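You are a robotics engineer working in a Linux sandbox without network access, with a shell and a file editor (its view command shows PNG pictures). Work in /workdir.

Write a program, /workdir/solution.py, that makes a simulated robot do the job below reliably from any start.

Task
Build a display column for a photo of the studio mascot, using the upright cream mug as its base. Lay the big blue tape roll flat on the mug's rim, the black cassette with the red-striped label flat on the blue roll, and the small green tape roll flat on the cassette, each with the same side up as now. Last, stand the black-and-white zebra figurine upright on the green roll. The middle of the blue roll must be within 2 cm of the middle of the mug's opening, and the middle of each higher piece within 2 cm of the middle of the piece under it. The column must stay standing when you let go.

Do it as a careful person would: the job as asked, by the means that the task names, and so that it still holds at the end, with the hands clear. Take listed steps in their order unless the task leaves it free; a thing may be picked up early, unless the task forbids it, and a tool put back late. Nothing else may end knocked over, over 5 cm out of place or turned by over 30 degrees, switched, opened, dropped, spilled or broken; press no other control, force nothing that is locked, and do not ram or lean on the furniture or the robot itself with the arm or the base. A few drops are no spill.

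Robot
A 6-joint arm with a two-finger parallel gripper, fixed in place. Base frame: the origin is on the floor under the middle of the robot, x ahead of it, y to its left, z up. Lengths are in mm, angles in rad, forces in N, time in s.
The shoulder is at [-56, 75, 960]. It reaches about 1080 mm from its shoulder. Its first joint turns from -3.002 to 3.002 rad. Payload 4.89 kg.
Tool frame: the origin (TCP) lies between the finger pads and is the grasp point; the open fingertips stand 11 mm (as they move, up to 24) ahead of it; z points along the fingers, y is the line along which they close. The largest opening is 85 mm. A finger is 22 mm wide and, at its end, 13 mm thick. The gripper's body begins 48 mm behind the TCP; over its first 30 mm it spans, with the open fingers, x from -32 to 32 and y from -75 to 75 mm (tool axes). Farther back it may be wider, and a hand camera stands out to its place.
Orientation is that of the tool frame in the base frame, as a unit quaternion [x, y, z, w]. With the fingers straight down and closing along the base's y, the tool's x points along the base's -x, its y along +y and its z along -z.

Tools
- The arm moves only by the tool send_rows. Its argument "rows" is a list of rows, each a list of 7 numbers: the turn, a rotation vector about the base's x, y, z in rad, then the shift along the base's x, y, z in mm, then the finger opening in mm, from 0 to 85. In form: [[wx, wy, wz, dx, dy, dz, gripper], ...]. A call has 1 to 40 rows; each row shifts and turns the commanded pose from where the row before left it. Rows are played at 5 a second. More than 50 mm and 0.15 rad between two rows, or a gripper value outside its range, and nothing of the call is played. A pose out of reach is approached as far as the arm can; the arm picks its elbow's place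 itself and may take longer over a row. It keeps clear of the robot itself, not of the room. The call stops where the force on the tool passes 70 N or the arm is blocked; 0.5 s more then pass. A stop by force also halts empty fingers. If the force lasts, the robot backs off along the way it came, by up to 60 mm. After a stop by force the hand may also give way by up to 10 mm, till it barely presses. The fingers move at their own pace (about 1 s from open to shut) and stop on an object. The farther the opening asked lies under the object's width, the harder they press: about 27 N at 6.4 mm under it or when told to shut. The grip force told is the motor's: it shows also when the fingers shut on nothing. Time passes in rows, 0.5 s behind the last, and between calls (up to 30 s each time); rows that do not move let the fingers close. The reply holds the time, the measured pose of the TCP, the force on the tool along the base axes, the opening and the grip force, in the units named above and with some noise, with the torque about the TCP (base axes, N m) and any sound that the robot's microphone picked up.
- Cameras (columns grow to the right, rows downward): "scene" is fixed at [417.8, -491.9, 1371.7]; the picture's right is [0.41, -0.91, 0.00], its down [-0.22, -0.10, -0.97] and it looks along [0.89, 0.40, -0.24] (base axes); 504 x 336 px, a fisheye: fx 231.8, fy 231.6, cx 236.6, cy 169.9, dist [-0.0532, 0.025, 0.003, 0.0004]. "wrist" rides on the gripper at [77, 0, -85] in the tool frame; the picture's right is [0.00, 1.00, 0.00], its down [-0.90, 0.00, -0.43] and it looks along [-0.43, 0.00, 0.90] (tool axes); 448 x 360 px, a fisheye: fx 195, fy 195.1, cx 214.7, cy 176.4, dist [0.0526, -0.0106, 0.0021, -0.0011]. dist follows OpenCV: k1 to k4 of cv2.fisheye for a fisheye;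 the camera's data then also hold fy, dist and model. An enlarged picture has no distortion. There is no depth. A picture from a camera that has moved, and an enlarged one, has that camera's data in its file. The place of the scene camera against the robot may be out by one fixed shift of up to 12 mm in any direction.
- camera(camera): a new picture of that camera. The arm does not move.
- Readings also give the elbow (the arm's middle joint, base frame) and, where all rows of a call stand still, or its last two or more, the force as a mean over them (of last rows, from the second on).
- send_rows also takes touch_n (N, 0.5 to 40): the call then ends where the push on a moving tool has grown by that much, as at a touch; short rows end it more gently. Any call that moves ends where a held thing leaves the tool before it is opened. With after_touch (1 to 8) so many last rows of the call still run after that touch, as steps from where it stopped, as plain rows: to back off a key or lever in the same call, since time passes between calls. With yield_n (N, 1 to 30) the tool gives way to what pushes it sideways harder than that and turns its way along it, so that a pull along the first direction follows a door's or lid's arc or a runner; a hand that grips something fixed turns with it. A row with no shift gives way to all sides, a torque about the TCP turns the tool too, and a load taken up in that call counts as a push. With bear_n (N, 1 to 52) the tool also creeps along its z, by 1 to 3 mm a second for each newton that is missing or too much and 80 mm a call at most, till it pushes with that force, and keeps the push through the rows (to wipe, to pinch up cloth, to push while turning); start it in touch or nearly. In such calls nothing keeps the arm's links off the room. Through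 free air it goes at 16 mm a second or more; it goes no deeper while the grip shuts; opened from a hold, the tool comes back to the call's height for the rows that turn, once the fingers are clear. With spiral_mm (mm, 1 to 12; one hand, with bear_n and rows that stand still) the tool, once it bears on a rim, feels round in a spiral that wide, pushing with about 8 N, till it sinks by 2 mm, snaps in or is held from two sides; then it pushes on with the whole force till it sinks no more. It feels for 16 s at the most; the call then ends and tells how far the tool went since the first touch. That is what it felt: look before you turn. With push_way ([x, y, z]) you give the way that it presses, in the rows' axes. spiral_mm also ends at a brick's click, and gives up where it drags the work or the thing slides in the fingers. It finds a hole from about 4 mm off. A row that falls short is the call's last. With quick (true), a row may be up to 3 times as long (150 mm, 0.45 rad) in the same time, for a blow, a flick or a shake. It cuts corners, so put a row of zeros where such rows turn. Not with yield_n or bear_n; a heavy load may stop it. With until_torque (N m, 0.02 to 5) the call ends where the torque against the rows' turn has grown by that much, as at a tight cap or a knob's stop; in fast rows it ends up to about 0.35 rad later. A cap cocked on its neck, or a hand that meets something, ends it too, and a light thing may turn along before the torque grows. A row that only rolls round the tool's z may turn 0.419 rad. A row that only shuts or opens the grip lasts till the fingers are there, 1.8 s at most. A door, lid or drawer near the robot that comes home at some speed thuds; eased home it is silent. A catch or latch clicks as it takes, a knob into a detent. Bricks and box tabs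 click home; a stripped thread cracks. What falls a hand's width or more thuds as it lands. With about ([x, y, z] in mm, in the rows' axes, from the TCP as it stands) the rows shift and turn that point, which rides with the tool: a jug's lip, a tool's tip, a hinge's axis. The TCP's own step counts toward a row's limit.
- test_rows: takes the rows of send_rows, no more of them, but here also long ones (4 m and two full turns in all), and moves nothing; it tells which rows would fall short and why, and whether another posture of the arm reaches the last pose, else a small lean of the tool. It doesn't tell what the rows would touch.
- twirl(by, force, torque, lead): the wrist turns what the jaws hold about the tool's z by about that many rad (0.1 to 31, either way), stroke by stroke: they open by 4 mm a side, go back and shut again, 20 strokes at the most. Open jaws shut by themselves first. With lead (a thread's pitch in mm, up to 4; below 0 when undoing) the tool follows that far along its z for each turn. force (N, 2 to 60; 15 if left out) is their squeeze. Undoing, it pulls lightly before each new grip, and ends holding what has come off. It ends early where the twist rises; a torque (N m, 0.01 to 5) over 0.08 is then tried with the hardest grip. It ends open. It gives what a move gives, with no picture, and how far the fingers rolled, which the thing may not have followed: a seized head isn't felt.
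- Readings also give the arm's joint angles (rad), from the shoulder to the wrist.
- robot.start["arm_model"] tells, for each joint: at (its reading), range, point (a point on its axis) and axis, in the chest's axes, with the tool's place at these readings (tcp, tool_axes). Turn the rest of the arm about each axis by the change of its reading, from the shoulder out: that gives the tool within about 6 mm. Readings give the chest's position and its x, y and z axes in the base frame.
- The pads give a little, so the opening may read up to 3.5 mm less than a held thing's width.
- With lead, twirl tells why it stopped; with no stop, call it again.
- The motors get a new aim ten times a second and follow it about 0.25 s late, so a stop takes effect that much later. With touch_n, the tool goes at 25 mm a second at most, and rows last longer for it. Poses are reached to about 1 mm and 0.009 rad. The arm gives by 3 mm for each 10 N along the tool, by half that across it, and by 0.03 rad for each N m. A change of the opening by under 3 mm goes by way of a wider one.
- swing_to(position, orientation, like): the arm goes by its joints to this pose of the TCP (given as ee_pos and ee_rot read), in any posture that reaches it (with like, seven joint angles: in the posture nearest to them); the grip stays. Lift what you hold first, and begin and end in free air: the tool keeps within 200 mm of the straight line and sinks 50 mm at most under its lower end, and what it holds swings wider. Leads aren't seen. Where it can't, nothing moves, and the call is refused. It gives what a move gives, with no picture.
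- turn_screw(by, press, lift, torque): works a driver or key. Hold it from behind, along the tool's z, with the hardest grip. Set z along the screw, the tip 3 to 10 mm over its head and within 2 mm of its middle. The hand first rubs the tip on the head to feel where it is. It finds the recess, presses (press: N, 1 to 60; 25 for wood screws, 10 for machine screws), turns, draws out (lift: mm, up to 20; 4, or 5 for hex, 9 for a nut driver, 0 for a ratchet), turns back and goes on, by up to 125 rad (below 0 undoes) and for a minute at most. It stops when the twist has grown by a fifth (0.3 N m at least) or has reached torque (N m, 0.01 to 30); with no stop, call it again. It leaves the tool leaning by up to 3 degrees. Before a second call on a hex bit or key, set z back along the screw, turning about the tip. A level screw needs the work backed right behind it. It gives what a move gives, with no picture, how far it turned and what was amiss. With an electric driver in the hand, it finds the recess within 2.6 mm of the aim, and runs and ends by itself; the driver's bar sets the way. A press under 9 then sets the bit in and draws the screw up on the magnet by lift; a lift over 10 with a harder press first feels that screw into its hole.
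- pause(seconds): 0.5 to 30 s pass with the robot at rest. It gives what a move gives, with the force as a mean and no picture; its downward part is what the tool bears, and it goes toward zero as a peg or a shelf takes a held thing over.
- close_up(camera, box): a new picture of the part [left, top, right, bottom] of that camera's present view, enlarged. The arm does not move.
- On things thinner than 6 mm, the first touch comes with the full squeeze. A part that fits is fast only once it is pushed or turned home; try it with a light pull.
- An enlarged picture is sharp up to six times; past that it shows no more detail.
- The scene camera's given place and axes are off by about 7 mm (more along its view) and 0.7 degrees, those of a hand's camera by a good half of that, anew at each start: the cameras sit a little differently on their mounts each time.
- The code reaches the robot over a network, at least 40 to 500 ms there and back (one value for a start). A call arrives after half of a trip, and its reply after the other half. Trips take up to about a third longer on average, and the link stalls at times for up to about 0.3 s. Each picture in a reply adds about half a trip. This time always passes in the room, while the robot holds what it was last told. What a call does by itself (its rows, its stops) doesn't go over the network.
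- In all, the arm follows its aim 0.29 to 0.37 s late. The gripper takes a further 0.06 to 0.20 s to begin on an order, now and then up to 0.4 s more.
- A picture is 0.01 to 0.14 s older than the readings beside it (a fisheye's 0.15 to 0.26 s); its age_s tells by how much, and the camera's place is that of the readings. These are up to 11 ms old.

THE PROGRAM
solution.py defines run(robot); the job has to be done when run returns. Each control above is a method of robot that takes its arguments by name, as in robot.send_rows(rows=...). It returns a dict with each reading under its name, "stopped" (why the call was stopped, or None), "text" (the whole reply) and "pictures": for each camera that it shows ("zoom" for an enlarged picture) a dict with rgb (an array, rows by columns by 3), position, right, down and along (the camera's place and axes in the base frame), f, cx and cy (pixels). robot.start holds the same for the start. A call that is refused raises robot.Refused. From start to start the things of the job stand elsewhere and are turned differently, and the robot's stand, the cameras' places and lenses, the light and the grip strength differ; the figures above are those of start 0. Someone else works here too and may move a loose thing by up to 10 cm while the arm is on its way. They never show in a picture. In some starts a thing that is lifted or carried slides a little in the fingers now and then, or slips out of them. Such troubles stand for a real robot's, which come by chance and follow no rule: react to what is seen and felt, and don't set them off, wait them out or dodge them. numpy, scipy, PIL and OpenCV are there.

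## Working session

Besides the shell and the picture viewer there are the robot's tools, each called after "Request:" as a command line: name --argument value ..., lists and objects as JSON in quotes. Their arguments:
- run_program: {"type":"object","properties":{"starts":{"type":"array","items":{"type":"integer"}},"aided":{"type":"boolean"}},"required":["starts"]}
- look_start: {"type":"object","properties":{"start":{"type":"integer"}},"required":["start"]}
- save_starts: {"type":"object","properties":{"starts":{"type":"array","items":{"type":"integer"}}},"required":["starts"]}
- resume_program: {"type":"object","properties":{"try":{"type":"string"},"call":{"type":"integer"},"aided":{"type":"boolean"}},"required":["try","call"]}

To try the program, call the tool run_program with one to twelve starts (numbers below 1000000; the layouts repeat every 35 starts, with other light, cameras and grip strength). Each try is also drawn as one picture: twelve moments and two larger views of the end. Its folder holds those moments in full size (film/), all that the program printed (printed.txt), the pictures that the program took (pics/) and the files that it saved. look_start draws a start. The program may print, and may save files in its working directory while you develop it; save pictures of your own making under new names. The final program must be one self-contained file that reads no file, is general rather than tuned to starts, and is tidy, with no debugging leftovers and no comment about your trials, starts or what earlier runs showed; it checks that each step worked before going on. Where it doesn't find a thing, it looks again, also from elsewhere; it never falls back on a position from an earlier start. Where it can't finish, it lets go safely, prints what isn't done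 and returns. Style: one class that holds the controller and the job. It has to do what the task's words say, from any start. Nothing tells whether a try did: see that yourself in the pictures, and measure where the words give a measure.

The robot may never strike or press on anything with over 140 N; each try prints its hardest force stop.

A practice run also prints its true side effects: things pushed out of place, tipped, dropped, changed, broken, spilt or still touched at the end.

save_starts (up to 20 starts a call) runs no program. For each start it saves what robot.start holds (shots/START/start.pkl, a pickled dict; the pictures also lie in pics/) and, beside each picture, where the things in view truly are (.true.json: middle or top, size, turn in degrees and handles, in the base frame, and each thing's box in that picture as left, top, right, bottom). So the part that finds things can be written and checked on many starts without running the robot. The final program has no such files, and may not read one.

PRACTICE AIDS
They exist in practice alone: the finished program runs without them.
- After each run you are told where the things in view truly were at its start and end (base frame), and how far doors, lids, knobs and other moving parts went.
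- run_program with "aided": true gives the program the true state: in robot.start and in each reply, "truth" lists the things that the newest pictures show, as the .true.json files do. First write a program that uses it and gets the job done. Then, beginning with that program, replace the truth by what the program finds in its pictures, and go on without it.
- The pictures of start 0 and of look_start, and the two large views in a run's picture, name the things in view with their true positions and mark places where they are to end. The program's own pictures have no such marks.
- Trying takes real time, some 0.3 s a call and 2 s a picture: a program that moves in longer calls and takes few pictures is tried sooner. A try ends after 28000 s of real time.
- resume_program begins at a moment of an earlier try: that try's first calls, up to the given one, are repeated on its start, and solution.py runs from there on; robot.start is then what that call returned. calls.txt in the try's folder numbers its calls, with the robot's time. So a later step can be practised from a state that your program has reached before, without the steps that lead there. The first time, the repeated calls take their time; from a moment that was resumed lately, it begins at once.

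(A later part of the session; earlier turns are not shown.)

```bash
cd /workdir; ls; wc -l src/*.py dev/*.py; cat src/00_head.py src/10_geometry.py
```

```text
dev
pics
pose.pkl
runs
shots
solution.py
src
start0
tab.py
tab.txt
tab2.py
tab3.py
  123 src/00_head.py
  193 src/10_geometry.py
  150 src/20_motion.py
   62 src/30_camera.py
   68 src/40_marks.py
  136 src/50_finding.py
  143 src/55_looking.py
  238 src/60_handling.py
   88 src/70_job.py
    9 dev/a.py
   12 dev/b.py
    6 dev/build.py
   52 dev/explib.py
   23 dev/room.py
   81 dev/view.py
    9 dev/x_desk.py
   62 dev/x_log.py
   18 dev/x_main.py
 1473 total
"""Builds the mascot column: blue roll, cassette, green roll and zebra, stacked on the mug.

The hand camera finds the desk and the things on it. Every move is checked beforehand against a box
model of the furniture, every piece is measured again in the fingers, set down by touch and looked at.
Lengths are in mm and angles in rad. Poses are 4 x 4 matrices in the base frame.
"""
import functools
import itertools

import cv2
import numpy as np
from scipy.ndimage import gaussian_filter1d
from scipy.optimize import least_squares
from scipy.sparse.csgraph import dijkstra
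from scipy.spatial.transform import Rotation

UP = np.array([0.0, 0.0, 1.0])
DESK_TOP = 800.0
TOLERANCE = 6.0  # how far off its seat a piece may be left
HOVER = (-12, 0, 14)  # from its seat to where a piece is measured before it is lowered, along the desk's axes
NO_WAY = "no free way"

# The furniture in the desk's own frame (origin under its front left corner, x to the back, y to the left):
# middle x, y, length, width, turn in degrees, foot, top.
FURNITURE = {
    "wall": (825, -1250, 50, 3800, 0, 0, 2500),
    "desk": (350, -800, 700, 1600, 0, 770, 800),
    "piano": (110, -930, 280, 1210, 0, 660, 745),
    "shelf": (480, -725, 380, 1450, 0, 953, 972),
    "left post": (482, -9, 375, 18, 0, 800, 953),
    "middle post": (520, -500, 300, 30, 0, 800, 953),
    "rack": (585, -262, 170, 485, 0, 800, 930),
    "preamps": (502, -1205, 335, 450, 0, 800, 953),
    "recorder": (238, -67, 104, 100, -78, 800, 896),
    "interface": (281, -538, 164, 170, -91, 800, 860),
    "controller": (300, -805, 220, 340, 0, 800, 905),
    "keyboard": (130, -839, 115, 422, 0, 800, 817),
    "trackball": (162, -1135, 245, 100, 0, 800, 858),
    "synth": (215, -1428, 190, 445, 0, 800, 885),
    "synth keys": (62, -1428, 115, 445, 0, 800, 850),
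    "left block": (442, -131, 397, 260, -62, 972, 1064),
    "left speaker": (487, -130, 330, 246, -68, 1064, 1304),
    "left top speaker": (453, -121, 382, 220, -64, 1304, 1519),
    "right block": (507, -1336, 397, 260, 62, 972, 1064),
    "right speaker": (540, -1410, 330, 246, 58, 1064, 1304),
    "right top speaker": (505, -1400, 390, 230, 60, 1304, 1519),
    "screen": (472, -748, 55, 652, 0, 1025, 1470),
    "shelf clutter": (470, -730, 280, 470, 0, 972, 1005),
    "direct box": (327, -1040, 124, 76, -95, 972, 1013),
    "side table": (-675, -1950, 1350, 600, 0, 720, 750),
    "lamp shade": (240, 490, 150, 280, 0, 1170, 1360),
    "lamp pole": (260, 583, 40, 40, 0, 0, 1300),
}

# The things as prisms in their own frames (origin in the middle of the foot): middle, half sizes, corner radius.
SOLIDS = {
    "mug": [((0, 0, 47.5), (0, 0, 47.5), 39.0), ((0, 0, 52), (0, 0, 36), 77.0)],
    "blue roll": [((0, 0, 12.5), (0, 0, 12.5), 56.0)],
    "cassette": [((0, 0, 4.5), (50, 32, 4.5), 0.0)],
    "green roll": [((0, 0, 9.5), (0, 0, 9.5), 31.0)],
    "zebra": [((0, 0, 22), (2, 0, 22), 23.0), ((12, 0, 65), (24, 2, 22), 12.0)],
}
HEIGHT = {"mug": 95, "blue roll": 25, "cassette": 9, "green roll": 19, "zebra": 87}
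ORDER = list(HEIGHT)
TURN_STEP = {"cassette": 0.13, "zebra": 0.17}  # for the search of things that are not round

# The zebra stands on the origin and faces along x. Its neck's sections (z, middle x, radius), its head's
# (x, middle z, radius), and their stripes: the width, then points as degrees round and mm along.
NECK = [(0, 0.5, 23.2), (13.6, 0.8, 21.9), (27.3, -1.4, 17.9), (41, -3, 15.1), (52.7, -3.9, 12.4), (62.4, -3.9, 7.8)]
HEAD = [(2, 56, 13.2), (9.7, 54.6, 14.9), (17.5, 52.8, 14.6), (25.4, 48.3, 12.2), (33.2, 42.6, 9.6)]
ZEBRA_BALLS = np.array([(x, 0, z, r) for z, x, r in NECK] + [(x, 0, z, r) for x, z, r in HEAD] + [(38, 0, 40, 12)])
NECK_STRIPES = [
    (3.4, [(0, 19.5), (15, 21), (27, 26.3), (33, 32.2), (38, 39)]),
    (2.2, [(0, 9.2), (20, 10.7), (38, 16.6), (52, 24.4), (60, 34), (65, 47)]),
    (2.9, [(25, 2.8), (50, 9.7), (70, 17.5), (84, 28.3), (96, 42), (104, 55.5)]),
    (2.4, [(56, 2.8), (80, 13.1), (101, 25.3), (118, 37), (133, 49.7), (150, 54.6)]),
    (3.2, [(80, 2.8), (100, 11.7), (120, 21), (142, 29.7), (162, 34.6)]),
    (2.4, [(100, 2.4), (120, 9.7), (140, 16.1), (165, 21)]),
    (3.2, [(130, 2.8), (145, 6.3), (160, 8.7), (180, 9.2)]),
]
HEAD_STRIPES = [
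    (2.2, [(0, 8.8), (60, 8.8), (95, 7.8), (130, 7.8)]),
    (2.2, [(0, 15.3), (160, 15.3)]),
    (2.0, [(0, 22), (70, 22.1), (140, 23.4), (180, 24.9)]),
    (1.8, [(0, 26.8), (70, 27.8), (120, 31.2)]),
]

# In the desk's frame: the lamp's bulb, and where things may lie (x range, y range, height).
LAMP = (235, 425, 1244)
FREE_DESK = ((10, 480), (-640, -10), DESK_TOP)
BOX_TOP = ((280, 376), (-1110, -970), 1013)
SHELF_TOP = ((300, 480), (-1220, -930), 972)

# Weights on the logs of red, green and blue. Each gives about 1 across an edge out of such a colour.
BRIGHT, BLUE, GREEN, RED, PALE = np.array([[0.4, 0.4, 0.4], [-0.6, 0, 0.6], [-0.8, 1.6, -0.8], [1.4, -1.4, 0], [-2, 0, 2]])

# How far a fit may move a pose: shifts and turns along its own axes, or along the tool's for a held piece.
ON_TABLE = np.array([15, 15, 0, 0, 0, 0.2])
LOOSE = np.array([6, 6, 6, 0.1, 0.1, 0.1])
IN_HAND = np.array([3, 1.5, 3, 0.03, 0.1, 0.03])
MOUNT_SPREAD = np.array([3, 3, 4, 0.006, 0.006, 0.006])

# The arm: upper arm, forearm, the wrist's offset beside the arm's plane, wrist link, wrist to TCP.
UPPER_ARM, FOREARM, WRIST_SIDE, WRIST_LINK, HAND_LENGTH = 425.0, 392.0, 134.0, 100.0, 242.1


class ColumnBuilder:
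    def __init__(self, robot):
        self.robot = robot
        self.reading = robot.start
        model = robot.start["arm_model"]
        self.base = np.add(model["point"][0], robot.start["chest position"])
        self.limits = np.delete(model["range"], 2, axis=0)
        self.mount = np.linalg.inv(self.tool()) @ self.camera_pose(robot.start["pictures"]["wrist"])
        self.mount_error = np.zeros(6)
        self.grip = 85.0
        self.desk = None
        self.places = {}
        self.column = ["mug"]
        self.held = None
        self.width = 0.0
        self.marks = self.make_marks()
        self.random = np.random.default_rng(0)

    # ---- Geometry

    @staticmethod
    def frame(position, turn=0.0):
        """Level poses, turned about the vertical."""
        pose = np.tile(np.eye(4), np.broadcast_shapes(np.shape(position)[:-1], np.shape(turn)) + (1, 1))
        pose[..., 0, 0] = pose[..., 1, 1] = np.cos(turn)
        pose[..., 1, 0], pose[..., 0, 1], pose[..., :3, 3] = np.sin(turn), -np.sin(turn), position
        return pose

    @staticmethod
    def grid(*axes):
        """Every combination of the values, a row each."""
        return np.stack(np.meshgrid(*axes, indexing="ij"), -1).reshape(-1, len(axes)).astype(float)

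    @staticmethod
    def turn_of(pose):
        return np.arctan2(pose[1, 0], pose[0, 0])

    @staticmethod
    def apply(pose, points):
        return np.asarray(points) @ np.swapaxes(pose[..., :3, :3], -1, -2) + (
            pose[..., :3, 3] if pose.ndim == 2 else pose[..., None, :3, 3])

    @staticmethod
    def nudge(six):
        """The pose for a shift and a rotation vector."""
        pose = np.tile(np.eye(4), six.shape[:-1] + (1, 1))
        pose[..., :3, :3], pose[..., :3, 3] = Rotation.from_rotvec(six[..., 3:]).as_matrix(), six[..., :3]
        return pose

    @staticmethod
    def shifted(pose, by):
        pose = pose.copy()
        pose[..., :3, 3] += by
        return pose

    @staticmethod
    def hand_pose(position, heading, tilt):
        """Fingers down, leaning by tilt towards heading; they close along a level line across that heading."""
        heading, tilt = np.broadcast_arrays(heading, tilt)
        pose = np.zeros(heading.shape + (4, 4))
        pose[..., :3, 1] = np.stack([-np.sin(heading), np.cos(heading), 0 * tilt], -1)
        pose[..., :3, 2] = np.stack([np.sin(tilt) * np.cos(heading), np.sin(tilt) * np.sin(heading), -np.cos(tilt)], -1)
        pose[..., :3, 0] = np.cross(pose[..., :3, 1], pose[..., :3, 2])
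        pose[..., :3, 3], pose[..., 3, 3] = position, 1
        return pose

    def tool(self):
        pose = np.eye(4)
        pose[:3, :3], pose[:3, 3] = Rotation.from_quat(self.reading["ee_rot"]).as_matrix(), self.reading["ee_pos"]
        return pose

    def joints(self):
        return np.delete(self.reading["joint angles"], 2)

    # ---- The arm's shape and its clearance

    def forward(self, joints):
        """Tool poses and the centres of balls that cover the arm, for an array of joint angles."""
        swing, lift, bend, pitch, side, roll = np.moveaxis(joints, -1, 0)[..., None]
        ahead = np.concatenate([np.cos(swing), np.sin(swing), 0 * swing], -1)
        beside = np.cross(UP, ahead)
        elbow = self.base + UPPER_ARM * (np.sin(lift) * ahead + np.cos(lift) * UP)
        wrist = elbow + FOREARM * (np.sin(lift + bend) * ahead + np.cos(lift + bend) * UP)
        lean = lift + bend - pitch
        link = np.cos(lean) * ahead - np.sin(lean) * UP
        z = np.sin(side) * np.cross(link, -beside) + np.cos(side) * beside
        x = -np.cos(roll) * link - np.sin(roll) * np.cross(z, link)
        knuckle = wrist + WRIST_SIDE * beside
        root = knuckle + WRIST_LINK * link
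        pose = np.zeros(joints.shape[:-1] + (4, 4))
        pose[..., :3, :] = np.stack([x, np.cross(z, x), z, root + HAND_LENGTH * z], -1)
        pose[..., 3, 3] = 1
        balls = [(self.base + 138 * beside + k * (elbow - self.base), 68) for k in np.linspace(0, 1, 7)]
        balls += [(elbow + k * beside, 68) for k in (0, 70, 165)]
        balls += [(elbow + 7 * beside + k * (wrist - elbow), 46) for k in np.linspace(0.15, 1, 10)]
        balls += [(wrist + k * beside, 46) for k in (-25, 40, 70, 100)]
        balls += [(knuckle + k * link, 45) for k in (-32, 0, 33, 66)]
        balls += [(root + k * z, 43) for k in (-36, -10, 15, 40, 65, 90, 115)]
        return pose, np.stack([b[0] for b in balls], -2), np.array([b[1] for b in balls])

    def inverse(self, poses, posture=1):
        """Joint angles for an array of tool poses, and which poses can be reached. The elbow is up.
        In posture -1 the wrist is flipped, so that it lies above a leaning hand."""
        x, z = poses[..., :3, 0], poses[..., :3, 2]
        root = poses[..., :3, 3] - HAND_LENGTH * z - self.base
        radius = np.maximum(np.hypot(root[..., 0], root[..., 1]), WRIST_SIDE)
        swing = np.arctan2(root[..., 1], root[..., 0]) - np.arcsin(WRIST_SIDE / radius)
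        ahead = np.stack([np.cos(swing), np.sin(swing), 0 * swing], -1)
        beside = np.cross(UP, ahead)
        side = posture * np.arccos(np.clip(np.sum(z * beside, -1), -0.999, 0.999))
        link = np.cross(z, beside) / np.sin(side)[..., None]
        wrist = root - WRIST_LINK * link
        out, high = np.sum(wrist * ahead, -1), wrist[..., 2]
        cosine = (out ** 2 + high ** 2 - UPPER_ARM ** 2 - FOREARM ** 2) / (2 * UPPER_ARM * FOREARM)
        bend = np.arccos(np.clip(cosine, -1, 1))
        lift = np.arctan2(out, high) - np.arctan2(FOREARM * np.sin(bend), UPPER_ARM + FOREARM * np.cos(bend))
        pitch = lift + bend - np.arctan2(-link[..., 2], np.sum(link * ahead, -1))
        roll = np.arctan2(-np.sum(x * np.cross(z, link), -1), -np.sum(x * link, -1))
        joints = np.stack([swing, lift, bend, pitch, side, roll], -1)
        within = np.all((joints > self.limits[:, 0] + 0.04) & (joints < self.limits[:, 1] - 0.04), -1)
        return joints, within & (np.abs(np.sin(side)) > 0.35) & (radius > 230)

    @staticmethod
    def tip_length(opening):
        """How far the fingertips stand ahead of the TCP."""
        return np.sqrt(57.15 ** 2 - (opening / 2 - 5.1) ** 2) - 32.6

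    def hand_parts(self, opening, spacing=10):
        """Points on the surface of each part of the hand, in the tool's frame. The first four are the fingertips."""
        def box(*spans):
            grid = self.grid(*[np.linspace(low, high, int(abs(high - low) / spacing) + 2) for low, high in spans])
            return grid[np.any(np.isclose(grid[..., None], spans), axis=(1, 2))]

        def link(thickness, start, end):
            section = box((-thickness, thickness), (-7, 7), (-7, 7))
            return np.concatenate([section + [0, *joint] for joint in np.linspace(start, end, 5)])

        half, tip = opening / 2, self.tip_length(opening)
        crank = 0.68 - 0.8 * opening / 85
        knee = (30.6 + 31.7 * np.cos(crank), -90 + 31.7 * np.sin(crank))
        side = [box((-11, 11), (half, half + 7.5), (tip - 37, tip)),
                box((-11, 11), (half + 7.5, half + 13), (tip - 37, tip - 5)),
                box((-14, 14), (half, half + 30), (tip - 56, tip - 39)),
                link(11, knee, (half + 25.5, tip - 57)), link(20, (13, -81), (half + 5, tip - 44))]
        camera = self.apply(self.mount, box((-17, 17), (-15, 15), (-30, 0)))
        return [part * [1, sign, 1] for part in side for sign in (1, -1)] + [
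            box((-22, 22), (-42, 42), (-100, -46)), box((-32, 32), (-38, 38), (-110, -68)),
            box((-59, -35), (-18, 18), (-123, -86)), box((38, 75), (-8, 8), (-128, -105)), camera]

    def obstacles(self, without=()):
        """Upright prisms with rounded corners: pose, half sizes, corner radius."""
        found = [(self.desk @ self.frame([x, y, (foot + top) / 2], np.radians(turn)),
                  np.array([length, width, top - foot]) / 2, 0.0)
                 for name, (x, y, length, width, turn, foot, top) in FURNITURE.items() if name not in without]
        for name, pose in self.places.items():
            if name not in without:
                found += self.solids(name, pose)
        return found

    def solids(self, name, pose):
        return [(pose @ self.frame(middle), np.array(half, float), radius) for middle, half, radius in SOLIDS[name]]

    def gap(self, points, radii, obstacles, enough):
        """For each set of balls, the smallest distance to an obstacle; no more than enough."""
        middle = (points.min(-2) + points.max(-2)) / 2
        bound = (np.linalg.norm(points - middle[:, None], axis=-1) + radii).max(-1)
        smallest = np.full(len(points), float(enough))

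        def distance(at, pose, half, radius):
            local = np.abs((at - pose[:3, 3]) @ pose[:3, :3]) - half
            flat = np.hypot(np.maximum(local[..., 0], 0), np.maximum(local[..., 1], 0)) - radius
            flat += np.minimum(np.maximum(local[..., 0], local[..., 1]), 0)
            return (np.hypot(np.maximum(flat, 0), np.maximum(local[..., 2], 0))
                    + np.minimum(np.maximum(flat, local[..., 2]), 0))

        for obstacle in obstacles:
            near = distance(middle, *obstacle) - bound < smallest
            if near.any():
                smallest[near] = np.minimum(smallest[near], (distance(points[near], *obstacle) - radii).min(-1))
        return smallest

    def landing(self, pose):
        """Where a piece that falls straight down from a pose comes to lie."""
        drop = pose[:3, 3] - np.arange(-6, 2000)[:, None, None] * UP
        landed = np.flatnonzero(self.gap(drop, 0, self.obstacles(), 1) <= 0)
        foot = drop[landed[0], 0] if len(landed) else [*pose[:2, 3], DESK_TOP]
        return self.frame(foot, self.turn_of(pose))

    def apart(self, name, first, second):
        """How far apart two poses of a thing are; a round thing's turn does not count."""
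        points = self.outline(name) if name in TURN_STEP else np.zeros((1, 3))
        return np.linalg.norm(self.apply(first - second, points), axis=1).max()

    def clearance(self, joints, opening=None, touched=(), enough=40, laden=True):
        """Room around the arm, the hand and what it holds, for each row of joint angles. The fingertips and the
        held piece may meet the things named as touched, and the hand may close round the first of these."""
        poses, balls, radii = self.forward(joints)
        parts = self.hand_parts(self.grip if opening is None else opening, 15)
        tips = parts[:4] + ([self.apply(self.held[1], self.outline(self.held[0]))] if self.held and laden else [])
        return np.min([self.gap(balls, radii, self.obstacles(), enough),
                       self.gap(self.apply(poses, np.concatenate(parts[4:])), 0, self.obstacles(touched[:1]), enough),
                       self.gap(self.apply(poses, np.concatenate(tips)), 0, self.obstacles(touched), enough)], 0)

    @staticmethod
    def outline(name, margin=0, levels=(-1, 1)):
        """Points around the feet and the tops of a thing's solids, in its own frame."""
        angles = np.linspace(0, 2 * np.pi, 24, endpoint=False) + 0.1
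        round_ = np.stack([np.cos(angles), np.sin(angles), 0 * angles], -1)
        return np.concatenate([middle + np.sign(round_) * half + (radius + margin) * round_ + level * half[2] * UP
                               for middle, half, radius in SOLIDS[name][:1 if name == "mug" else 2] for level in levels])
```

```bash
cd /workdir; cat src/20_motion.py src/30_camera.py
```

```text
    # ---- Moving

    def send(self, poses, settle=2, **options):
        """Leads the tool from where it is through poses, a row each. Returns why it was stopped, if it was."""
        poses = [self.tool(), *poses]
        rows = [[*Rotation.from_matrix(b[:3, :3] @ a[:3, :3].T).as_rotvec().tolist(),
                 *(b - a)[:3, 3].tolist(), self.grip] for a, b in zip(poses, poses[1:])]
        rows += [[0, 0, 0, 0, 0, 0, self.grip]] * settle
        for first in range(0, len(rows), 40):
            self.reading = self.robot.send_rows(rows=rows[first:first + 40], **options)
            if self.held and self.reading["opening"] < 0.4 * self.width:
                name = self.held[0]
                self.held, self.places[name] = None, self.landing(self.tool() @ self.held[1])
                raise InterruptedError(f"the {name} slipped out of the fingers")
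            if self.reading["stopped"]:
                break
        return self.reading["stopped"]

    @staticmethod
    def line(start, end, step):
        """Poses along the straight way from start (left out) to end."""
        turn = Rotation.from_matrix(end[:3, :3] @ start[:3, :3].T).as_rotvec()
        count = int(max(np.linalg.norm((end - start)[:3, 3]) / step, np.linalg.norm(turn) * 300 / step)) + 1
        shares = np.linspace(0, 1, count + 1)[1:]
        poses = start + shares[:, None, None] * (end - start)
        poses[:, :3, :3] = Rotation.from_rotvec(shares[:, None] * turn).as_matrix() @ start[:3, :3]
        return poses

    def slide(self, pose, step=15, exact=False, **options):
        """A straight move; if exact, what is missed is made up for."""
        stopped = self.send(self.line(self.tool(), pose, step), **options)
        for _ in range(3 if exact else 0):
            if stopped or np.linalg.norm((pose - self.tool())[:3, 3]) < 0.7:
                break
            stopped = self.send(self.line(self.tool(), pose, step), **options)
        return stopped

    def set_grip(self, opening):
        self.grip = float(opening)
        self.send([], settle=3)

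    def joint_line(self, start, end, step):
        """Joint angles from start (left out) to end, about step mm apart at the tool."""
        poses = self.forward(np.linspace(start, end, 33))[0]
        shift = np.linalg.norm(np.diff(poses[:, :3, 3], axis=0), axis=1)
        turn = Rotation.from_matrix(poses[1:, :3, :3] @ np.swapaxes(poses[:-1, :3, :3], 1, 2)).magnitude()
        count = int(32 * max(shift.max(), 270 * turn.max()) / step) + 1
        return np.linspace(start, end, count + 1)[1:]

    def route(self, start, goal, margin=28):
        """Joint-space waypoints from start to goal that keep the margin, or what the two ends allow near them."""
        nodes = np.array([start, goal])
        ends, end_room = self.forward(nodes)[0][:, :3, 3], self.clearance(nodes) - 2

        def roomy(joints):
            places = self.forward(joints)[0][:, :3, 3]
            needed = (end_room + 0.1 * np.linalg.norm(places[:, None] - ends, axis=-1)).min(1)
            off_base = np.linalg.norm((places - self.base)[:, :2], axis=1) > 290
            return off_base & (self.clearance(joints) >= np.minimum(margin, needed))

        @functools.cache
        def free(a, b):
            return roomy(self.joint_line(nodes[a], nodes[b], 12)).all()

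        if free(0, 1):
            return [goal]
        shares = self.random.uniform(-0.5, 1.5, (900, 1)).clip(0, 1)
        offsets = self.random.uniform([-1, -0.6, -0.1], [0.1, 0.6, 1], (900, 3)) * self.random.uniform(40, 330, (900, 1))
        poses = self.shifted(self.forward(start + shares * (goal - start))[0], offsets @ self.desk[:3, :3].T)
        vias, reached = self.inverse(poses, np.sign(goal[4]))
        nodes = np.concatenate([nodes, vias[reached][roomy(vias[reached])]])
        costs = np.sum(((nodes[:, None] - nodes) * [6, 5, 3, 2, 2, 1]) ** 2, -1) + 0.1
        for _ in range(40):
            towards_goal = dijkstra(costs, indices=1, return_predecessors=True)[1]
            path = [0]
            while path[-1] != 1:
                path.append(towards_goal[path[-1]])
            blocked = [step for step in itertools.pairwise(path) if not free(*step)]
            if not blocked:
                short = [0]
                while short[-1] != 1:
                    short.append(next(node for node in reversed(path) if free(short[-1], node)))
                return list(nodes[short[1:]])
            for a, b in blocked:
                costs[a, b] = costs[b, a] = 1e9
        return None

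    def lookout(self, heading):
        """A tool pose high up and near the robot, from which the camera sees far along a heading."""
        return self.hand_pose(self.base + [390 * np.cos(heading), 390 * np.sin(heading), 340], heading, 0.3)

    def travel(self, pose, posture=1):
        """Goes through free air to a pose. Returns why it did not get there, if it did not."""
        if np.sign(self.joints()[4]) != posture:
            stopped = self.flip_wrist(posture)
            if stopped:
                return stopped
        goal, reached = self.inverse(pose, posture)
        waypoints = self.route(self.joints(), goal) if reached else None
        if waypoints is None:
            return NO_WAY
        waypoints = [self.joints(), *waypoints]
        way = np.concatenate([self.joint_line(a, b, 36) for a, b in zip(waypoints, waypoints[1:])])
        return self.send(self.forward(way)[0], settle=3)

    def flip_wrist(self, posture):
        """Takes the wrist into its other posture, high above the desk. Returns why it did not, if it did not."""
        for heading in self.turn_of(self.desk) + np.array([0, -0.4, 0.4, -0.8]):
            plain = self.inverse(self.lookout(heading))[0]
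            start, end = [np.array([*plain[:3], -0.6, -plain[4], 0]), plain][::posture]
            way = self.joint_line(start, end, 36)
            if self.clearance(way, enough=100).min() > 80:
                before, after = way[way[:, 4] * posture < -0.3], way[way[:, 4] * posture > 0.3]
                return (self.travel(self.forward(start)[0], -posture) or self.send(self.forward(before)[0])
                        or self.swing(after[0]) or self.send(self.forward(after[1:])[0]))
        return NO_WAY

    def swing(self, joints):
        pose = self.forward(joints)[0]
        self.reading = self.robot.swing_to(position=pose[:3, 3].tolist(), like=np.insert(joints, 2, 0).tolist(),
                                           orientation=Rotation.from_matrix(pose[:3, :3]).as_quat().tolist())
        return self.reading["stopped"]

    def rank(self, ways, costs, opening=None, touched=(), least=4, posture=1):
        """Sorts ways (rows of tool poses) by their cost, the room along them and the arm's travel to them.
        Returns the numbers and the costs of those that can be reached with the least room.
        A held piece is taken to stay in the hand for the first two poses of a way."""
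        joints, reached = self.inverse(ways, posture)
        numbers = np.flatnonzero(reached.all(1))
        room = np.full(len(ways), 35.0)
        for k in reversed(range(ways.shape[1])):
            if len(numbers):
                here = self.clearance(joints[numbers, k], opening, touched, 35, laden=k < 2)
                room[numbers] = np.minimum(room[numbers], here)
                numbers = numbers[room[numbers] >= least]
        first = joints[numbers, 0]
        costs = (costs[numbers] + 20 / room[numbers] + 0.12 * np.linalg.norm(first - self.joints(), axis=1)
                 + 0.15 * np.maximum(np.abs(first[:, 5]) - 1.6, 0) + np.maximum(0.6 - first[:, 2], 0))
        return numbers[costs.argsort()], np.sort(costs)

    def go_to_any(self, poses, posture=1):
        """Goes to the first of the poses to which there is a way, and returns its number."""
        for number, pose in enumerate(poses[:8]):
            stopped = self.travel(pose, posture)
            if not stopped:
                return number
            if stopped != NO_WAY:
                raise InterruptedError(f"the arm was stopped on its way: {stopped}")
        return None

    # ---- Pictures

    @staticmethod
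    def camera_pose(picture):
        pose = np.eye(4)
        pose[:3] = np.column_stack([picture[key] for key in ("right", "down", "along", "position")])
        return pose

    def eye(self, picture, mount_error=None):
        """Where the hand camera truly was for a picture."""
        return self.camera_pose(picture) @ self.nudge(self.mount_error if mount_error is None else mount_error)

    @staticmethod
    def lens(picture, seen):
        """Pixels of points given in the camera's frame."""
        flat, depth = seen[..., :2], seen[..., 2:]
        if picture.get("model") == "fisheye":
            radius = np.linalg.norm(flat, axis=-1, keepdims=True) + 1e-9
            angle = np.arctan2(radius, depth)
            flat = flat * (angle / radius * np.polyval(np.float32([*picture["dist"][::-1], 1]), angle ** 2))
        else:
            flat = flat / np.maximum(depth, 1e-3)
        return flat * np.float32([picture["f"], picture.get("fy", picture["f"])]) + np.float32(
            [picture["cx"], picture["cy"]])

    def project(self, picture, points, mount_error=None):
        return self.lens(picture, self.apply(np.linalg.inv(self.eye(picture, mount_error)), points))

    @staticmethod
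    def sample(image, pixels):
        flat = np.clip(pixels, -50, 2000).astype(np.float32).reshape(len(pixels), -1, 2)
        return cv2.remap(image, flat, None, cv2.INTER_LINEAR).reshape(pixels.shape[:-1] + image.shape[2:])

    def prepare(self, picture):
        """Adds a picture's colours as floats and a mask of what is neither the hand nor the lens's rim."""
        height, width = picture["rgb"].shape[:2]
        clear = np.ones((height, width), np.float32)
        if picture.get("model") == "fisheye":
            rows, columns = np.indices((height, width))
            clear[np.hypot(columns - picture["cx"], rows - picture["cy"]) > 1.13 * picture["f"]] = 0
        to_camera = np.linalg.inv(self.mount @ self.nudge(self.mount_error))
        for part in self.hand_parts(np.clip(self.reading["opening"], 0, 85))[:11]:
            seen = self.apply(to_camera, part)
            pixels = np.clip(self.lens(picture, seen[seen[:, 2] > 8]), -5000, 5000)
            cv2.fillConvexPoly(clear, cv2.convexHull(pixels.astype(np.int32)), 0)
        grow = 2 * int(picture["f"] * 0.015) + 1
        return dict(picture, colour=picture["rgb"] + np.float32(12), clear=cv2.erode(clear, np.ones((grow, grow))))

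    def look(self):
        return self.prepare(self.robot.camera(camera="wrist")["pictures"]["wrist"])

    def look_closely(self, points):
        """An enlarged picture that holds the points."""
        wide = self.robot.start["pictures"]["wrist"]
        eye = self.tool() @ self.mount @ self.nudge(self.mount_error)
        pixels = self.lens(wide, self.apply(np.linalg.inv(eye), points))
        size = np.array(wide["rgb"].shape[1::-1])
        half = np.clip(np.ptp(pixels, axis=0).max() / 2 + 4, 36, 150)
        middle = np.clip((pixels.min(0) + pixels.max(0)) / 2, half, size - half)
        box = np.concatenate([middle - half, middle + half]).round().astype(int).tolist()
        return self.prepare(self.robot.close_up(camera="wrist", box=box)["pictures"]["zoom"])
```

```bash
cd /workdir; cat src/40_marks.py src/50_finding.py src/55_looking.py
```

```text
    # ---- What the things look like

    def make_marks(self):
        """Points on each thing's colour edges, in its own frame. A mark has six rows: its place, the way along
        the edge, the way out across it, the normals of two faces (it shows where just one of them does) and
        the weights of the colour that lies inside."""
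        def ring(radius, count):
            angles = np.arange(count) * 2 * np.pi / count
            out = np.stack([np.cos(angles), np.sin(angles), 0 * angles], -1)
            return radius * out, out

        def path(corners, spacing):
            """Points along a line through corners; outside is on its right."""
            points, out = [], []
            for a, b in zip(np.insert(corners[:-1], 2, 0, axis=1), np.insert(corners[1:], 2, 0, axis=1)):
                length = np.linalg.norm(b - a)
                count = max(int(length / spacing), 1)
                points += [a + (b - a) * (k + 0.5) / count for k in range(count)]
                out += [np.cross(b - a, UP) / length] * count
            return np.array(points), np.array(out)

        def marks(*rows):
            return np.stack(np.broadcast_arrays(*rows), 1)

        def flat(shape, height, colour):
            points, out = shape
            return marks(points + height * UP, np.cross(UP, out), out, UP, 0 * UP, colour)

        def brim(shape, height, face, colour):
            points, out = shape
            return marks(points + height * UP, np.cross(UP, out), (out + face) / 2 ** 0.5, face, out, colour)

        def walled(shape, height, colour):
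            return [brim(shape, height, UP, colour), brim(shape, 0, -UP, colour)]

        def oblong(half, low, high):
            return path([(-half, low), (half, low), (half, high), (-half, high), (-half, low)], 9)

        def stripes(sections, table, axes):
            along, middle, radius = np.transpose(sections)
            for (width, corners), side in itertools.product(table, (1, -1)):
                angle, at = (np.interp(np.linspace(0, len(corners) - 1, 200), range(len(corners)), values)
                             for values in np.transpose(corners))
                normal = np.stack([np.cos(np.radians(angle)), side * np.sin(np.radians(angle)), 0 * at], -1)
                points = np.interp(at, along, radius)[:, None] * normal + np.stack(
                    [np.interp(at, along, middle), 0 * at, at], -1)
                way = np.gradient(points, axis=0)
                steps = np.linalg.norm(way, axis=1)
                some = np.searchsorted(steps.cumsum(), np.arange(2, steps.sum(), 6))
                points, way, normal = (rows[some][:, axes] for rows in (points, way / steps[:, None], normal + 0.2 * UP))
                for out in (np.cross(way, normal), np.cross(normal, way)):
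                    yield marks(points + width / 2 * out, way, 0.6 * out, normal, 0 * UP, -BRIGHT)

        mouth = ring(35.5, 20)
        keyboard = path([(80, -629), (67, -1050), (179, -1054), (192, -627), (80, -629)], 40)
        found = {
            "desk": [flat(path([(170, 0), (0, 0), (0, -320)], 14), DESK_TOP, 2 * BRIGHT), flat(keyboard, 812, PALE),
                     flat(path([(200, -462), (197, -615)], 20), DESK_TOP, -BRIGHT),
                     flat(path([(214, -630), (208, -970)], 60), DESK_TOP, -BRIGHT)],
            "mug": [*walled(ring(39.4, 56), 94, PALE), brim((mouth[0], -mouth[1]), 94.5, UP, 2 * BRIGHT)],
            "blue roll": [*walled(ring(56, 48), 25, BLUE), flat(ring(41, 40), 25, -BLUE)],
            "cassette": [*walled(oblong(49.8, -31.8, 31.6), 8.7, -BRIGHT), flat(oblong(45.2, 15.2, 29.7), 8.7, BRIGHT),
                         flat(oblong(45.2, -14.7, -2.5), 8.7, RED + BRIGHT)],
            "green roll": [*walled(ring(31, 40), 19, GREEN), flat(ring(20.2, 24), 19, -GREEN)],
            "zebra": [*stripes(NECK, NECK_STRIPES, [0, 1, 2]), *stripes(HEAD, HEAD_STRIPES, [2, 1, 0])],
        }
        return {name: np.concatenate(parts) for name, parts in found.items()}

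    # ---- Finding things

    def showing(self, marks, picture, poses):
        """Which of a thing's marks face the camera, for each of its poses."""
        eyes = np.einsum("...i,...ij", self.eye(picture)[:3, 3] - poses[..., :3, 3], poses[..., :3, :3])
        first, second = (eyes @ marks[:, k].T - np.sum(marks[:, k] * marks[:, 0], -1) for k in (3, 4))
        grazing = 0.25 * np.linalg.norm(eyes - marks[:, 0].mean(0), axis=-1, keepdims=True) * ~marks[:, 4].any(-1)
        return (first > grazing) != (second > 0)

    def hidden(self, eye, points, without, by_held=True):
        """Which points lie behind the furniture, another thing or what the hand holds."""
        obstacles = self.obstacles(without) if self.desk is not None else []
        if by_held and self.held and self.held[0] not in without:
            obstacles += self.solids(self.held[0], self.tool() @ self.held[1])
        rays = points[:, None] + np.linspace(0.17, 1, 40)[:, None] ** 2 * (eye - points)[:, None]
        return self.gap(rays, 0, obstacles, 1) < 0

    def score(self, marks, picture, poses, span):
        """For each pose, how well the colours span mm to either side of the marks agree with them; 1 at best."""
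        marks = marks[self.showing(marks, picture, poses[::len(poses) // 200 + 1]).any(0)]
        points = np.concatenate([marks[:, 0] - span * marks[:, 2], marks[:, 0] + span * marks[:, 2]])
        points = np.float32(np.insert(points, 3, 1, axis=1))
        to_camera = np.linalg.inv(self.eye(picture))
        distance = np.median(np.linalg.norm(self.apply(to_camera, self.apply(poses[len(poses) // 2], marks[:, 0])), axis=1))
        blur = np.clip(0.4 * span * picture["f"] / distance, 0.3, 8)
        image = np.dstack([np.log(cv2.GaussianBlur(picture["colour"], (0, 0), blur)), picture["clear"]])
        scores = []
        for some in np.array_split(poses, len(poses) // 1500 + 1):
            seen = (np.float32(to_camera @ some)[:, :3].reshape(-1, 4) @ points.T).reshape(len(some), 3, -1)
            inside, outside = np.split(self.sample(image, self.lens(picture, seen.swapaxes(1, 2))), 2, axis=1)
            showing = self.showing(marks, picture, some)
            clear = showing & (inside[..., 3] + outside[..., 3] > 1.99)
            contrast = np.clip(np.einsum("nmk,mk->nm", (inside - outside)[..., :3], np.float32(marks[:, 5])), -0.7, 0.7)
            scores.append(np.sum(contrast * clear, 1) / (0.35 * (showing.sum(1) + clear.sum(1)) + 1))
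        return np.concatenate(scores)

    def trace(self, name, picture, pose, reach):
        """Looks for each mark's edge within reach mm of where the pose puts it. Returns the marks that have one,
        the rays to their edges in the camera's frame, the size of a pixel there, and how many marks are in view."""
        eye = self.eye(picture)
        marks = self.marks[name][self.showing(self.marks[name], picture, pose)]
        under = self.column[:self.column.index(name)] if name in self.column else ()
        marks = marks[~self.hidden(eye[:3, 3], self.apply(pose, marks[:, 0]), (name, "desk", *under))]
        if name == "zebra":
            rays = marks[:, :1] + np.linspace(0, 0.5, 30)[:, None] * (np.linalg.solve(pose, eye)[:3, 3] - marks[:, :1])
            depth = np.linalg.norm(rays[:, :, None] - ZEBRA_BALLS[:, :3], axis=-1) / ZEBRA_BALLS[:, 3]
            marks = marks[np.all(depth > 0.85, axis=(1, 2))]
        if not len(marks):
            return marks, np.zeros((0, 3)), np.zeros(0), 0
        to_camera = np.linalg.inv(eye) @ pose
        points = self.apply(to_camera, marks[:, 0])
        along, out = marks[:, 1] @ to_camera[:3, :3].T, marks[:, 2] @ to_camera[:3, :3].T
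        across = np.cross(points, along)
        across *= (np.sign(np.sum(across * out, 1)) / np.linalg.norm(across, axis=1))[:, None]
        pixel = np.linalg.norm(points, axis=1) / picture["f"]
        step = max(0.5 * np.median(pixel), 0.2)
        count = int(reach / step) + 2
        offsets = np.arange(-count - 5, count + 6) * step
        spots = (points[:, None, None] + offsets[:, None, None] * across[:, None, None]
                 + np.linspace(-5, 5, 5)[:, None] * step * along[:, None, None])
        pixels = self.lens(picture, spots)
        clear = self.sample(picture["clear"], pixels).min(2)[:, 5:-5] > 0.99
        colour = self.sample(picture["colour"], pixels).mean(2)
        change = gaussian_filter1d(colour, 2, axis=1, order=1) / (gaussian_filter1d(colour, 5, axis=1) + 1)
        slope = -6 * np.einsum("nmk,nk->nm", change, marks[:, 5])[:, 5:-5]
        peaks = (slope[:, 1:-1] > np.maximum(slope[:, :-2], slope[:, 2:])) & clear[:, 1:-1]
        worth = np.minimum(slope[:, 1:-1], 0.8) * peaks * (1 - 0.5 * (offsets[6:-6] / offsets[6]) ** 2)
        best = worth.argmax(1)
        before, peak, after = (slope[np.arange(len(marks)), best + k] for k in range(3))
        offset = offsets[6 + best] + 0.5 * step * (after - before) / np.maximum(2 * peak - before - after, 1e-6)
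        found = worth.max(1) > 0.13
        return marks[found], (points + offset[:, None] * across)[found], pixel[found], np.sum(clear[:, count] | found)

    def fit(self, name, pictures, pose, freedom, reach=5, calibrate=False):
        """Moves a pose, by about freedom at most, until the marks lie on their edges. Returns it, the share of
        the marks in view that do, and their number. With calibrate, the camera's seat is fitted too."""
        spread = np.concatenate([freedom, MOUNT_SPREAD * calibrate])
        free = spread > 0
        values = np.concatenate([np.zeros(6), self.mount_error])
        pivot = self.tool() if self.held and self.held[0] == name else pose

        def moved():
            return pivot @ self.nudge(values[:6]) @ np.linalg.solve(pivot, pose)

        def misses(scaled):
            values[free] = scaled * spread[free]
            result = []
            for picture, (marks, rays, pixel, _) in zip(pictures, traces):
                to_camera = np.linalg.inv(self.eye(picture, values[6:])) @ moved()
                normals = np.cross(rays, marks[:, 1] @ to_camera[:3, :3].T)
                miss = np.sum(self.apply(to_camera, marks[:, 0]) * normals, 1) / np.linalg.norm(normals, axis=1)
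                result.append(miss / np.maximum(pixel, 0.9))
            return np.concatenate(result)

        def residuals(scaled, tolerance):
            miss = misses(scaled)
            return np.concatenate([miss / (1 + (miss / tolerance) ** 2) ** 0.375, 0.7 * scaled])

        for share in (1, 0.6, 0.35):
            traces = [self.trace(name, picture, moved(), reach * share) for picture in pictures]
            scaled = least_squares(residuals, values[free] / spread[free], args=(2 * share,), max_nfev=30).x
            agree = int(np.sum(np.abs(misses(scaled)) < 1))
            self.mount_error = values[6:].copy()
        return moved(), agree / max(sum(trace[3] for trace in traces), 1), agree

    def search(self, name, picture, poses, span, freedom, tries=3):
        """Fits a thing from the best few of the poses. Returns the best fit."""
        if len(poses) > 6000:
            scores = self.score(self.marks[name][::len(self.marks[name]) // 28], picture, poses, span)
            poses = poses[scores.argsort()[-6000:]]
        scores = self.score(self.marks[name], picture, poses, span)
        ends = self.marks[name][::len(self.marks[name]) // 6, 0]
        fits = []
        for _ in range(tries):
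            pose = poses[scores.argmax()]
            fits.append(self.fit(name, [picture], pose, freedom, reach=1.5 * span))
            scores[np.linalg.norm(self.apply(poses, ends) - self.apply(pose, ends), axis=-1).max(1) < 3 * span] = -1
        return max(fits, key=lambda fit: fit[1] * fit[2] ** 0.5)

    def sight_desk(self, picture, roll):
        """Looks for the desk about the place where the blue roll lies on it."""
        spots = self.grid(np.arange(-400, -20, 14), np.arange(40, 640, 14), [0])
        turns = self.frame(roll * [1, 1, 0], np.radians(np.arange(0, 360, 2.5)))
        poses = (turns[:, None] @ self.frame(spots)).reshape(-1, 4, 4)
        ahead = np.sum((poses[:, :3, 3] - self.base) * poses[:, :3, 0], 1)
        return self.search("desk", picture, poses[(ahead > 150) & (ahead < 800)], 12, [30, 30, 0, 0, 0, 0.1])

    def sight_roll(self, picture):
        """Looks for the blue roll at the desk's height, anywhere within reach."""
        spots = self.grid(*[np.arange(-1100, 1100, 5)] * 2, [DESK_TOP]) + self.base * [1, 1, 0]
        blue = np.log(picture["colour"]) @ BLUE
        blue = cv2.dilate(np.float32(blue > np.median(blue) + 0.3) * picture["clear"], np.ones((5, 5)))
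        band = np.array([[48, 0, 25], [0, 48, 25], [-48, 0, 25], [0, -48, 25]])
        spots = spots[self.sample(blue, self.project(picture, spots.reshape(440, -1, 1, 3) + band)).sum(-1).ravel() > 1.5]
        return self.search("blue roll", picture, self.frame(spots), 4, ON_TABLE) if len(spots) else (None, 0, 0)

    # ---- Looking

    def glare(self, target, eyes):
        """How strongly the lamp shines back from a level face at the target into each eye, from 0 to 1."""
        mirrored = (target - self.apply(self.desk, LAMP)) * [1, 1, -1]
        rays = eyes - target
        angle = np.arccos(rays @ mirrored / np.linalg.norm(rays, axis=-1) / np.linalg.norm(mirrored))
        return np.clip(1.5 - angle / 0.35, 0, 1)

    def view(self, name, points, distances, earlier, slants=(0, 0.2, 0.4)):
        """Takes the camera to where it sees the points well, and otherwise than from the earlier tool poses.
        A slant is the angle between the fingers and the line of sight. What the hand holds stays level."""
        target = points.mean(0)
        if self.held:
            headings, slants, distances = self.grid(np.arange(24) * np.pi / 12, (-0.25, -0.1), distances).T
            poses = self.frame(0 * UP, headings) @ np.linalg.inv(self.held[1])
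        else:
            headings, tilts, slants, distances = self.grid(np.arange(18) * np.pi / 9, (0, 0.3, 0.6), slants, distances).T
            poses = self.hand_pose(0 * UP, headings, tilts)
        rays = np.cos(slants)[:, None] * poses[:, :3, 2] - np.sin(slants)[:, None] * poses[:, :3, 0]
        eyes = target - distances[:, None] * rays
        poses[:, :3, 3] = eyes - poses[:, :3, :3] @ self.mount[:3, 3]
        steep = 0.9 if name == "zebra" else 0.1
        costs = np.abs(np.arccos(-rays[:, 2]) - steep) + 1.5 * self.glare(target, eyes) + distances / 400
        for pose in earlier:
            costs += 1.5 * np.maximum(poses[:, :3, 1] @ pose[:3, 1], 0) ** 2
        numbers, costs = self.rank(poses[:, None], costs, least=14)
        some = points[::len(points) // 12 + 1]
        costs = costs[:60] + [3 * self.hidden(eye, some, (name, "desk"), False).mean() for eye in eyes[numbers[:60]]]
        arrived = self.go_to_any(poses[numbers[costs.argsort()]]) is not None
        earlier.append(self.tool())
        return arrived

    def around(self, pose, reach, step, turns):
        """Level poses on a square grid about a pose."""
        steps = np.arange(-(reach // step), reach // step + 1) * step
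        x, y, turn = self.grid(steps, steps, turns).T
        return self.frame(pose[:3, 3] + np.stack([x, y, 0 * x], -1), self.turn_of(pose) + turn)

    def turns(self, name, reach=np.pi):
        """The turns at which to look for a thing, up to reach either way."""
        step = TURN_STEP.get(name, 9)
        return np.arange(-(reach // step), reach // step + 1) * step

    def is_good(self, name, fit):
        _, share, count = fit
        return share > 0.65 and count > 35 if name == "zebra" else share > 0.55 and count > 0.15 * len(self.marks[name])

    def believe(self, name, fit):
        """Takes a fit for the thing's place if it is a good one."""
        if self.is_good(name, fit):
            self.places[name] = fit[0]
        return self.is_good(name, fit)

    def observe(self, name, reach=14, freedom=ON_TABLE):
        """Measures a thing from where the hand is, if it lies within reach of where it is thought to be.
        Returns the picture in which it was found."""
        pose = self.places[name]
        picture = self.look_closely(self.apply(pose, self.outline(name, reach)))
        near = reach < 30
        poses = self.around(pose, reach, 2 if near else 3.5, self.turns(name, 0.3 if near else np.pi))
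        return picture if self.believe(name, self.search(name, picture, poses, 2 if near else 3, freedom)) else None

    def survey(self, names, areas):
        """Looks for things all over areas of the desk (x and y ranges, height), from one side after another."""
        missing, earlier = list(names), []
        for (xs, ys, height) in areas * 3:
            for name in missing:
                self.places.pop(name, None)
            spots = self.grid(np.arange(*xs, 4), np.arange(*ys, 4), [height])
            spots = spots[self.gap(self.apply(self.desk, spots + 25 * UP)[:, None], 0, self.obstacles(ORDER), 20) > 15]
            points = self.apply(self.desk, spots[::97])
            if not self.view(missing[0], points, (380, 460, 650), earlier, (0.2, 0.35)):
                continue
            picture = self.look_closely(np.concatenate([points, points + 60 * UP]))
            for name in missing[:]:
                poses = self.desk @ self.frame(spots[:, None], self.turns(name)).reshape(-1, 4, 4)
                if self.believe(name, self.search(name, picture, poses, 3, ON_TABLE, tries=5)):
                    missing.remove(name)
            if not missing:
                return
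        raise RuntimeError(f"the {missing[0]} was not found")

    def locate(self, name):
        """Goes where a thing is well seen and measures it; looks farther afield if it has been moved."""
        earlier = []
        for _ in range(4):
            pose = self.places[name]
            self.view(name, self.apply(pose, self.outline(name, levels=(1,))), (170, 210, 260, 340), earlier)
            if self.observe(name):
                return True
            if self.observe(name, 130):
                earlier = []
        return False

    def find(self, name):
        """Measures a thing where it was last seen, or else searches for it."""
        if name not in self.places or not self.locate(name):
            self.survey([name], [BOX_TOP, BOX_TOP, SHELF_TOP, FREE_DESK] if name == "zebra" else [FREE_DESK])

    def find_desk(self):
        """Draws the hand back and looks round for the blue roll, then for the desk under it."""
        picture = self.prepare(self.robot.start["pictures"]["wrist"])
        towards = self.tool()[:3, 3] - self.base
        for aside in (0, 0, 0.5, -0.5, 1, -1, 1.6, -1.6, 0):
            roll, share, count = self.sight_roll(picture)
            if share > 0.45 and count > 25:
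                towards, aside = roll[:3, 3] - self.base, aside / 4
            heading = np.clip(np.arctan2(towards[1], towards[0]) + aside, -1.8, 1.8)
            goal = self.inverse(self.lookout(heading))[0]
            self.send(self.forward(self.joint_line(self.joints(), goal, 36))[0], settle=3)
            picture = self.look()
            roll, share, count = self.sight_roll(picture)
            if share > 0.45 and count > 25:
                desk, share, count = self.sight_desk(picture, roll[:3, 3])
                if share > 0.6 and count > 34:
                    self.desk = desk
                    return picture
        raise RuntimeError("the desk with the blue roll was not found")

    def calibrate(self):
        """Finds the camera's true seat from views of the blue roll, near and far and from several sides."""
        name, pictures, earlier = "blue roll", [], []
        views = [((330, 380), (0, 0.1)), ((150, 180), (0.4, 0.5)), ((300, 350), (0.4, 0.5)), ((170, 210), (0, 0.1))]
        for distances, slants in views * 3:
            before = self.places[name]
            self.view(name, self.apply(before, self.outline(name, levels=(1,))), distances, earlier[-3:], slants)
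            earlier.append(self.tool())
            picture = self.observe(name, 26, LOOSE)
            if picture:
                pictures.append(picture)
                self.places[name] = self.frame([*self.places[name][:2, 3], DESK_TOP])
            else:
                self.survey([name], [FREE_DESK])
            if len(pictures) >= 4:
                self.mount_error = np.zeros(6)
                self.places[name] = self.fit(name, pictures[-4:], self.places[name], ON_TABLE, 14, calibrate=True)[0]
                fit = self.fit(name, pictures[-4:], self.places[name], ON_TABLE, calibrate=True)
                if fit[1] > 0.8 and self.believe(name, fit):
                    return
                self.mount_error = np.zeros(6)
        raise RuntimeError("the hand camera's seat could not be measured")
```

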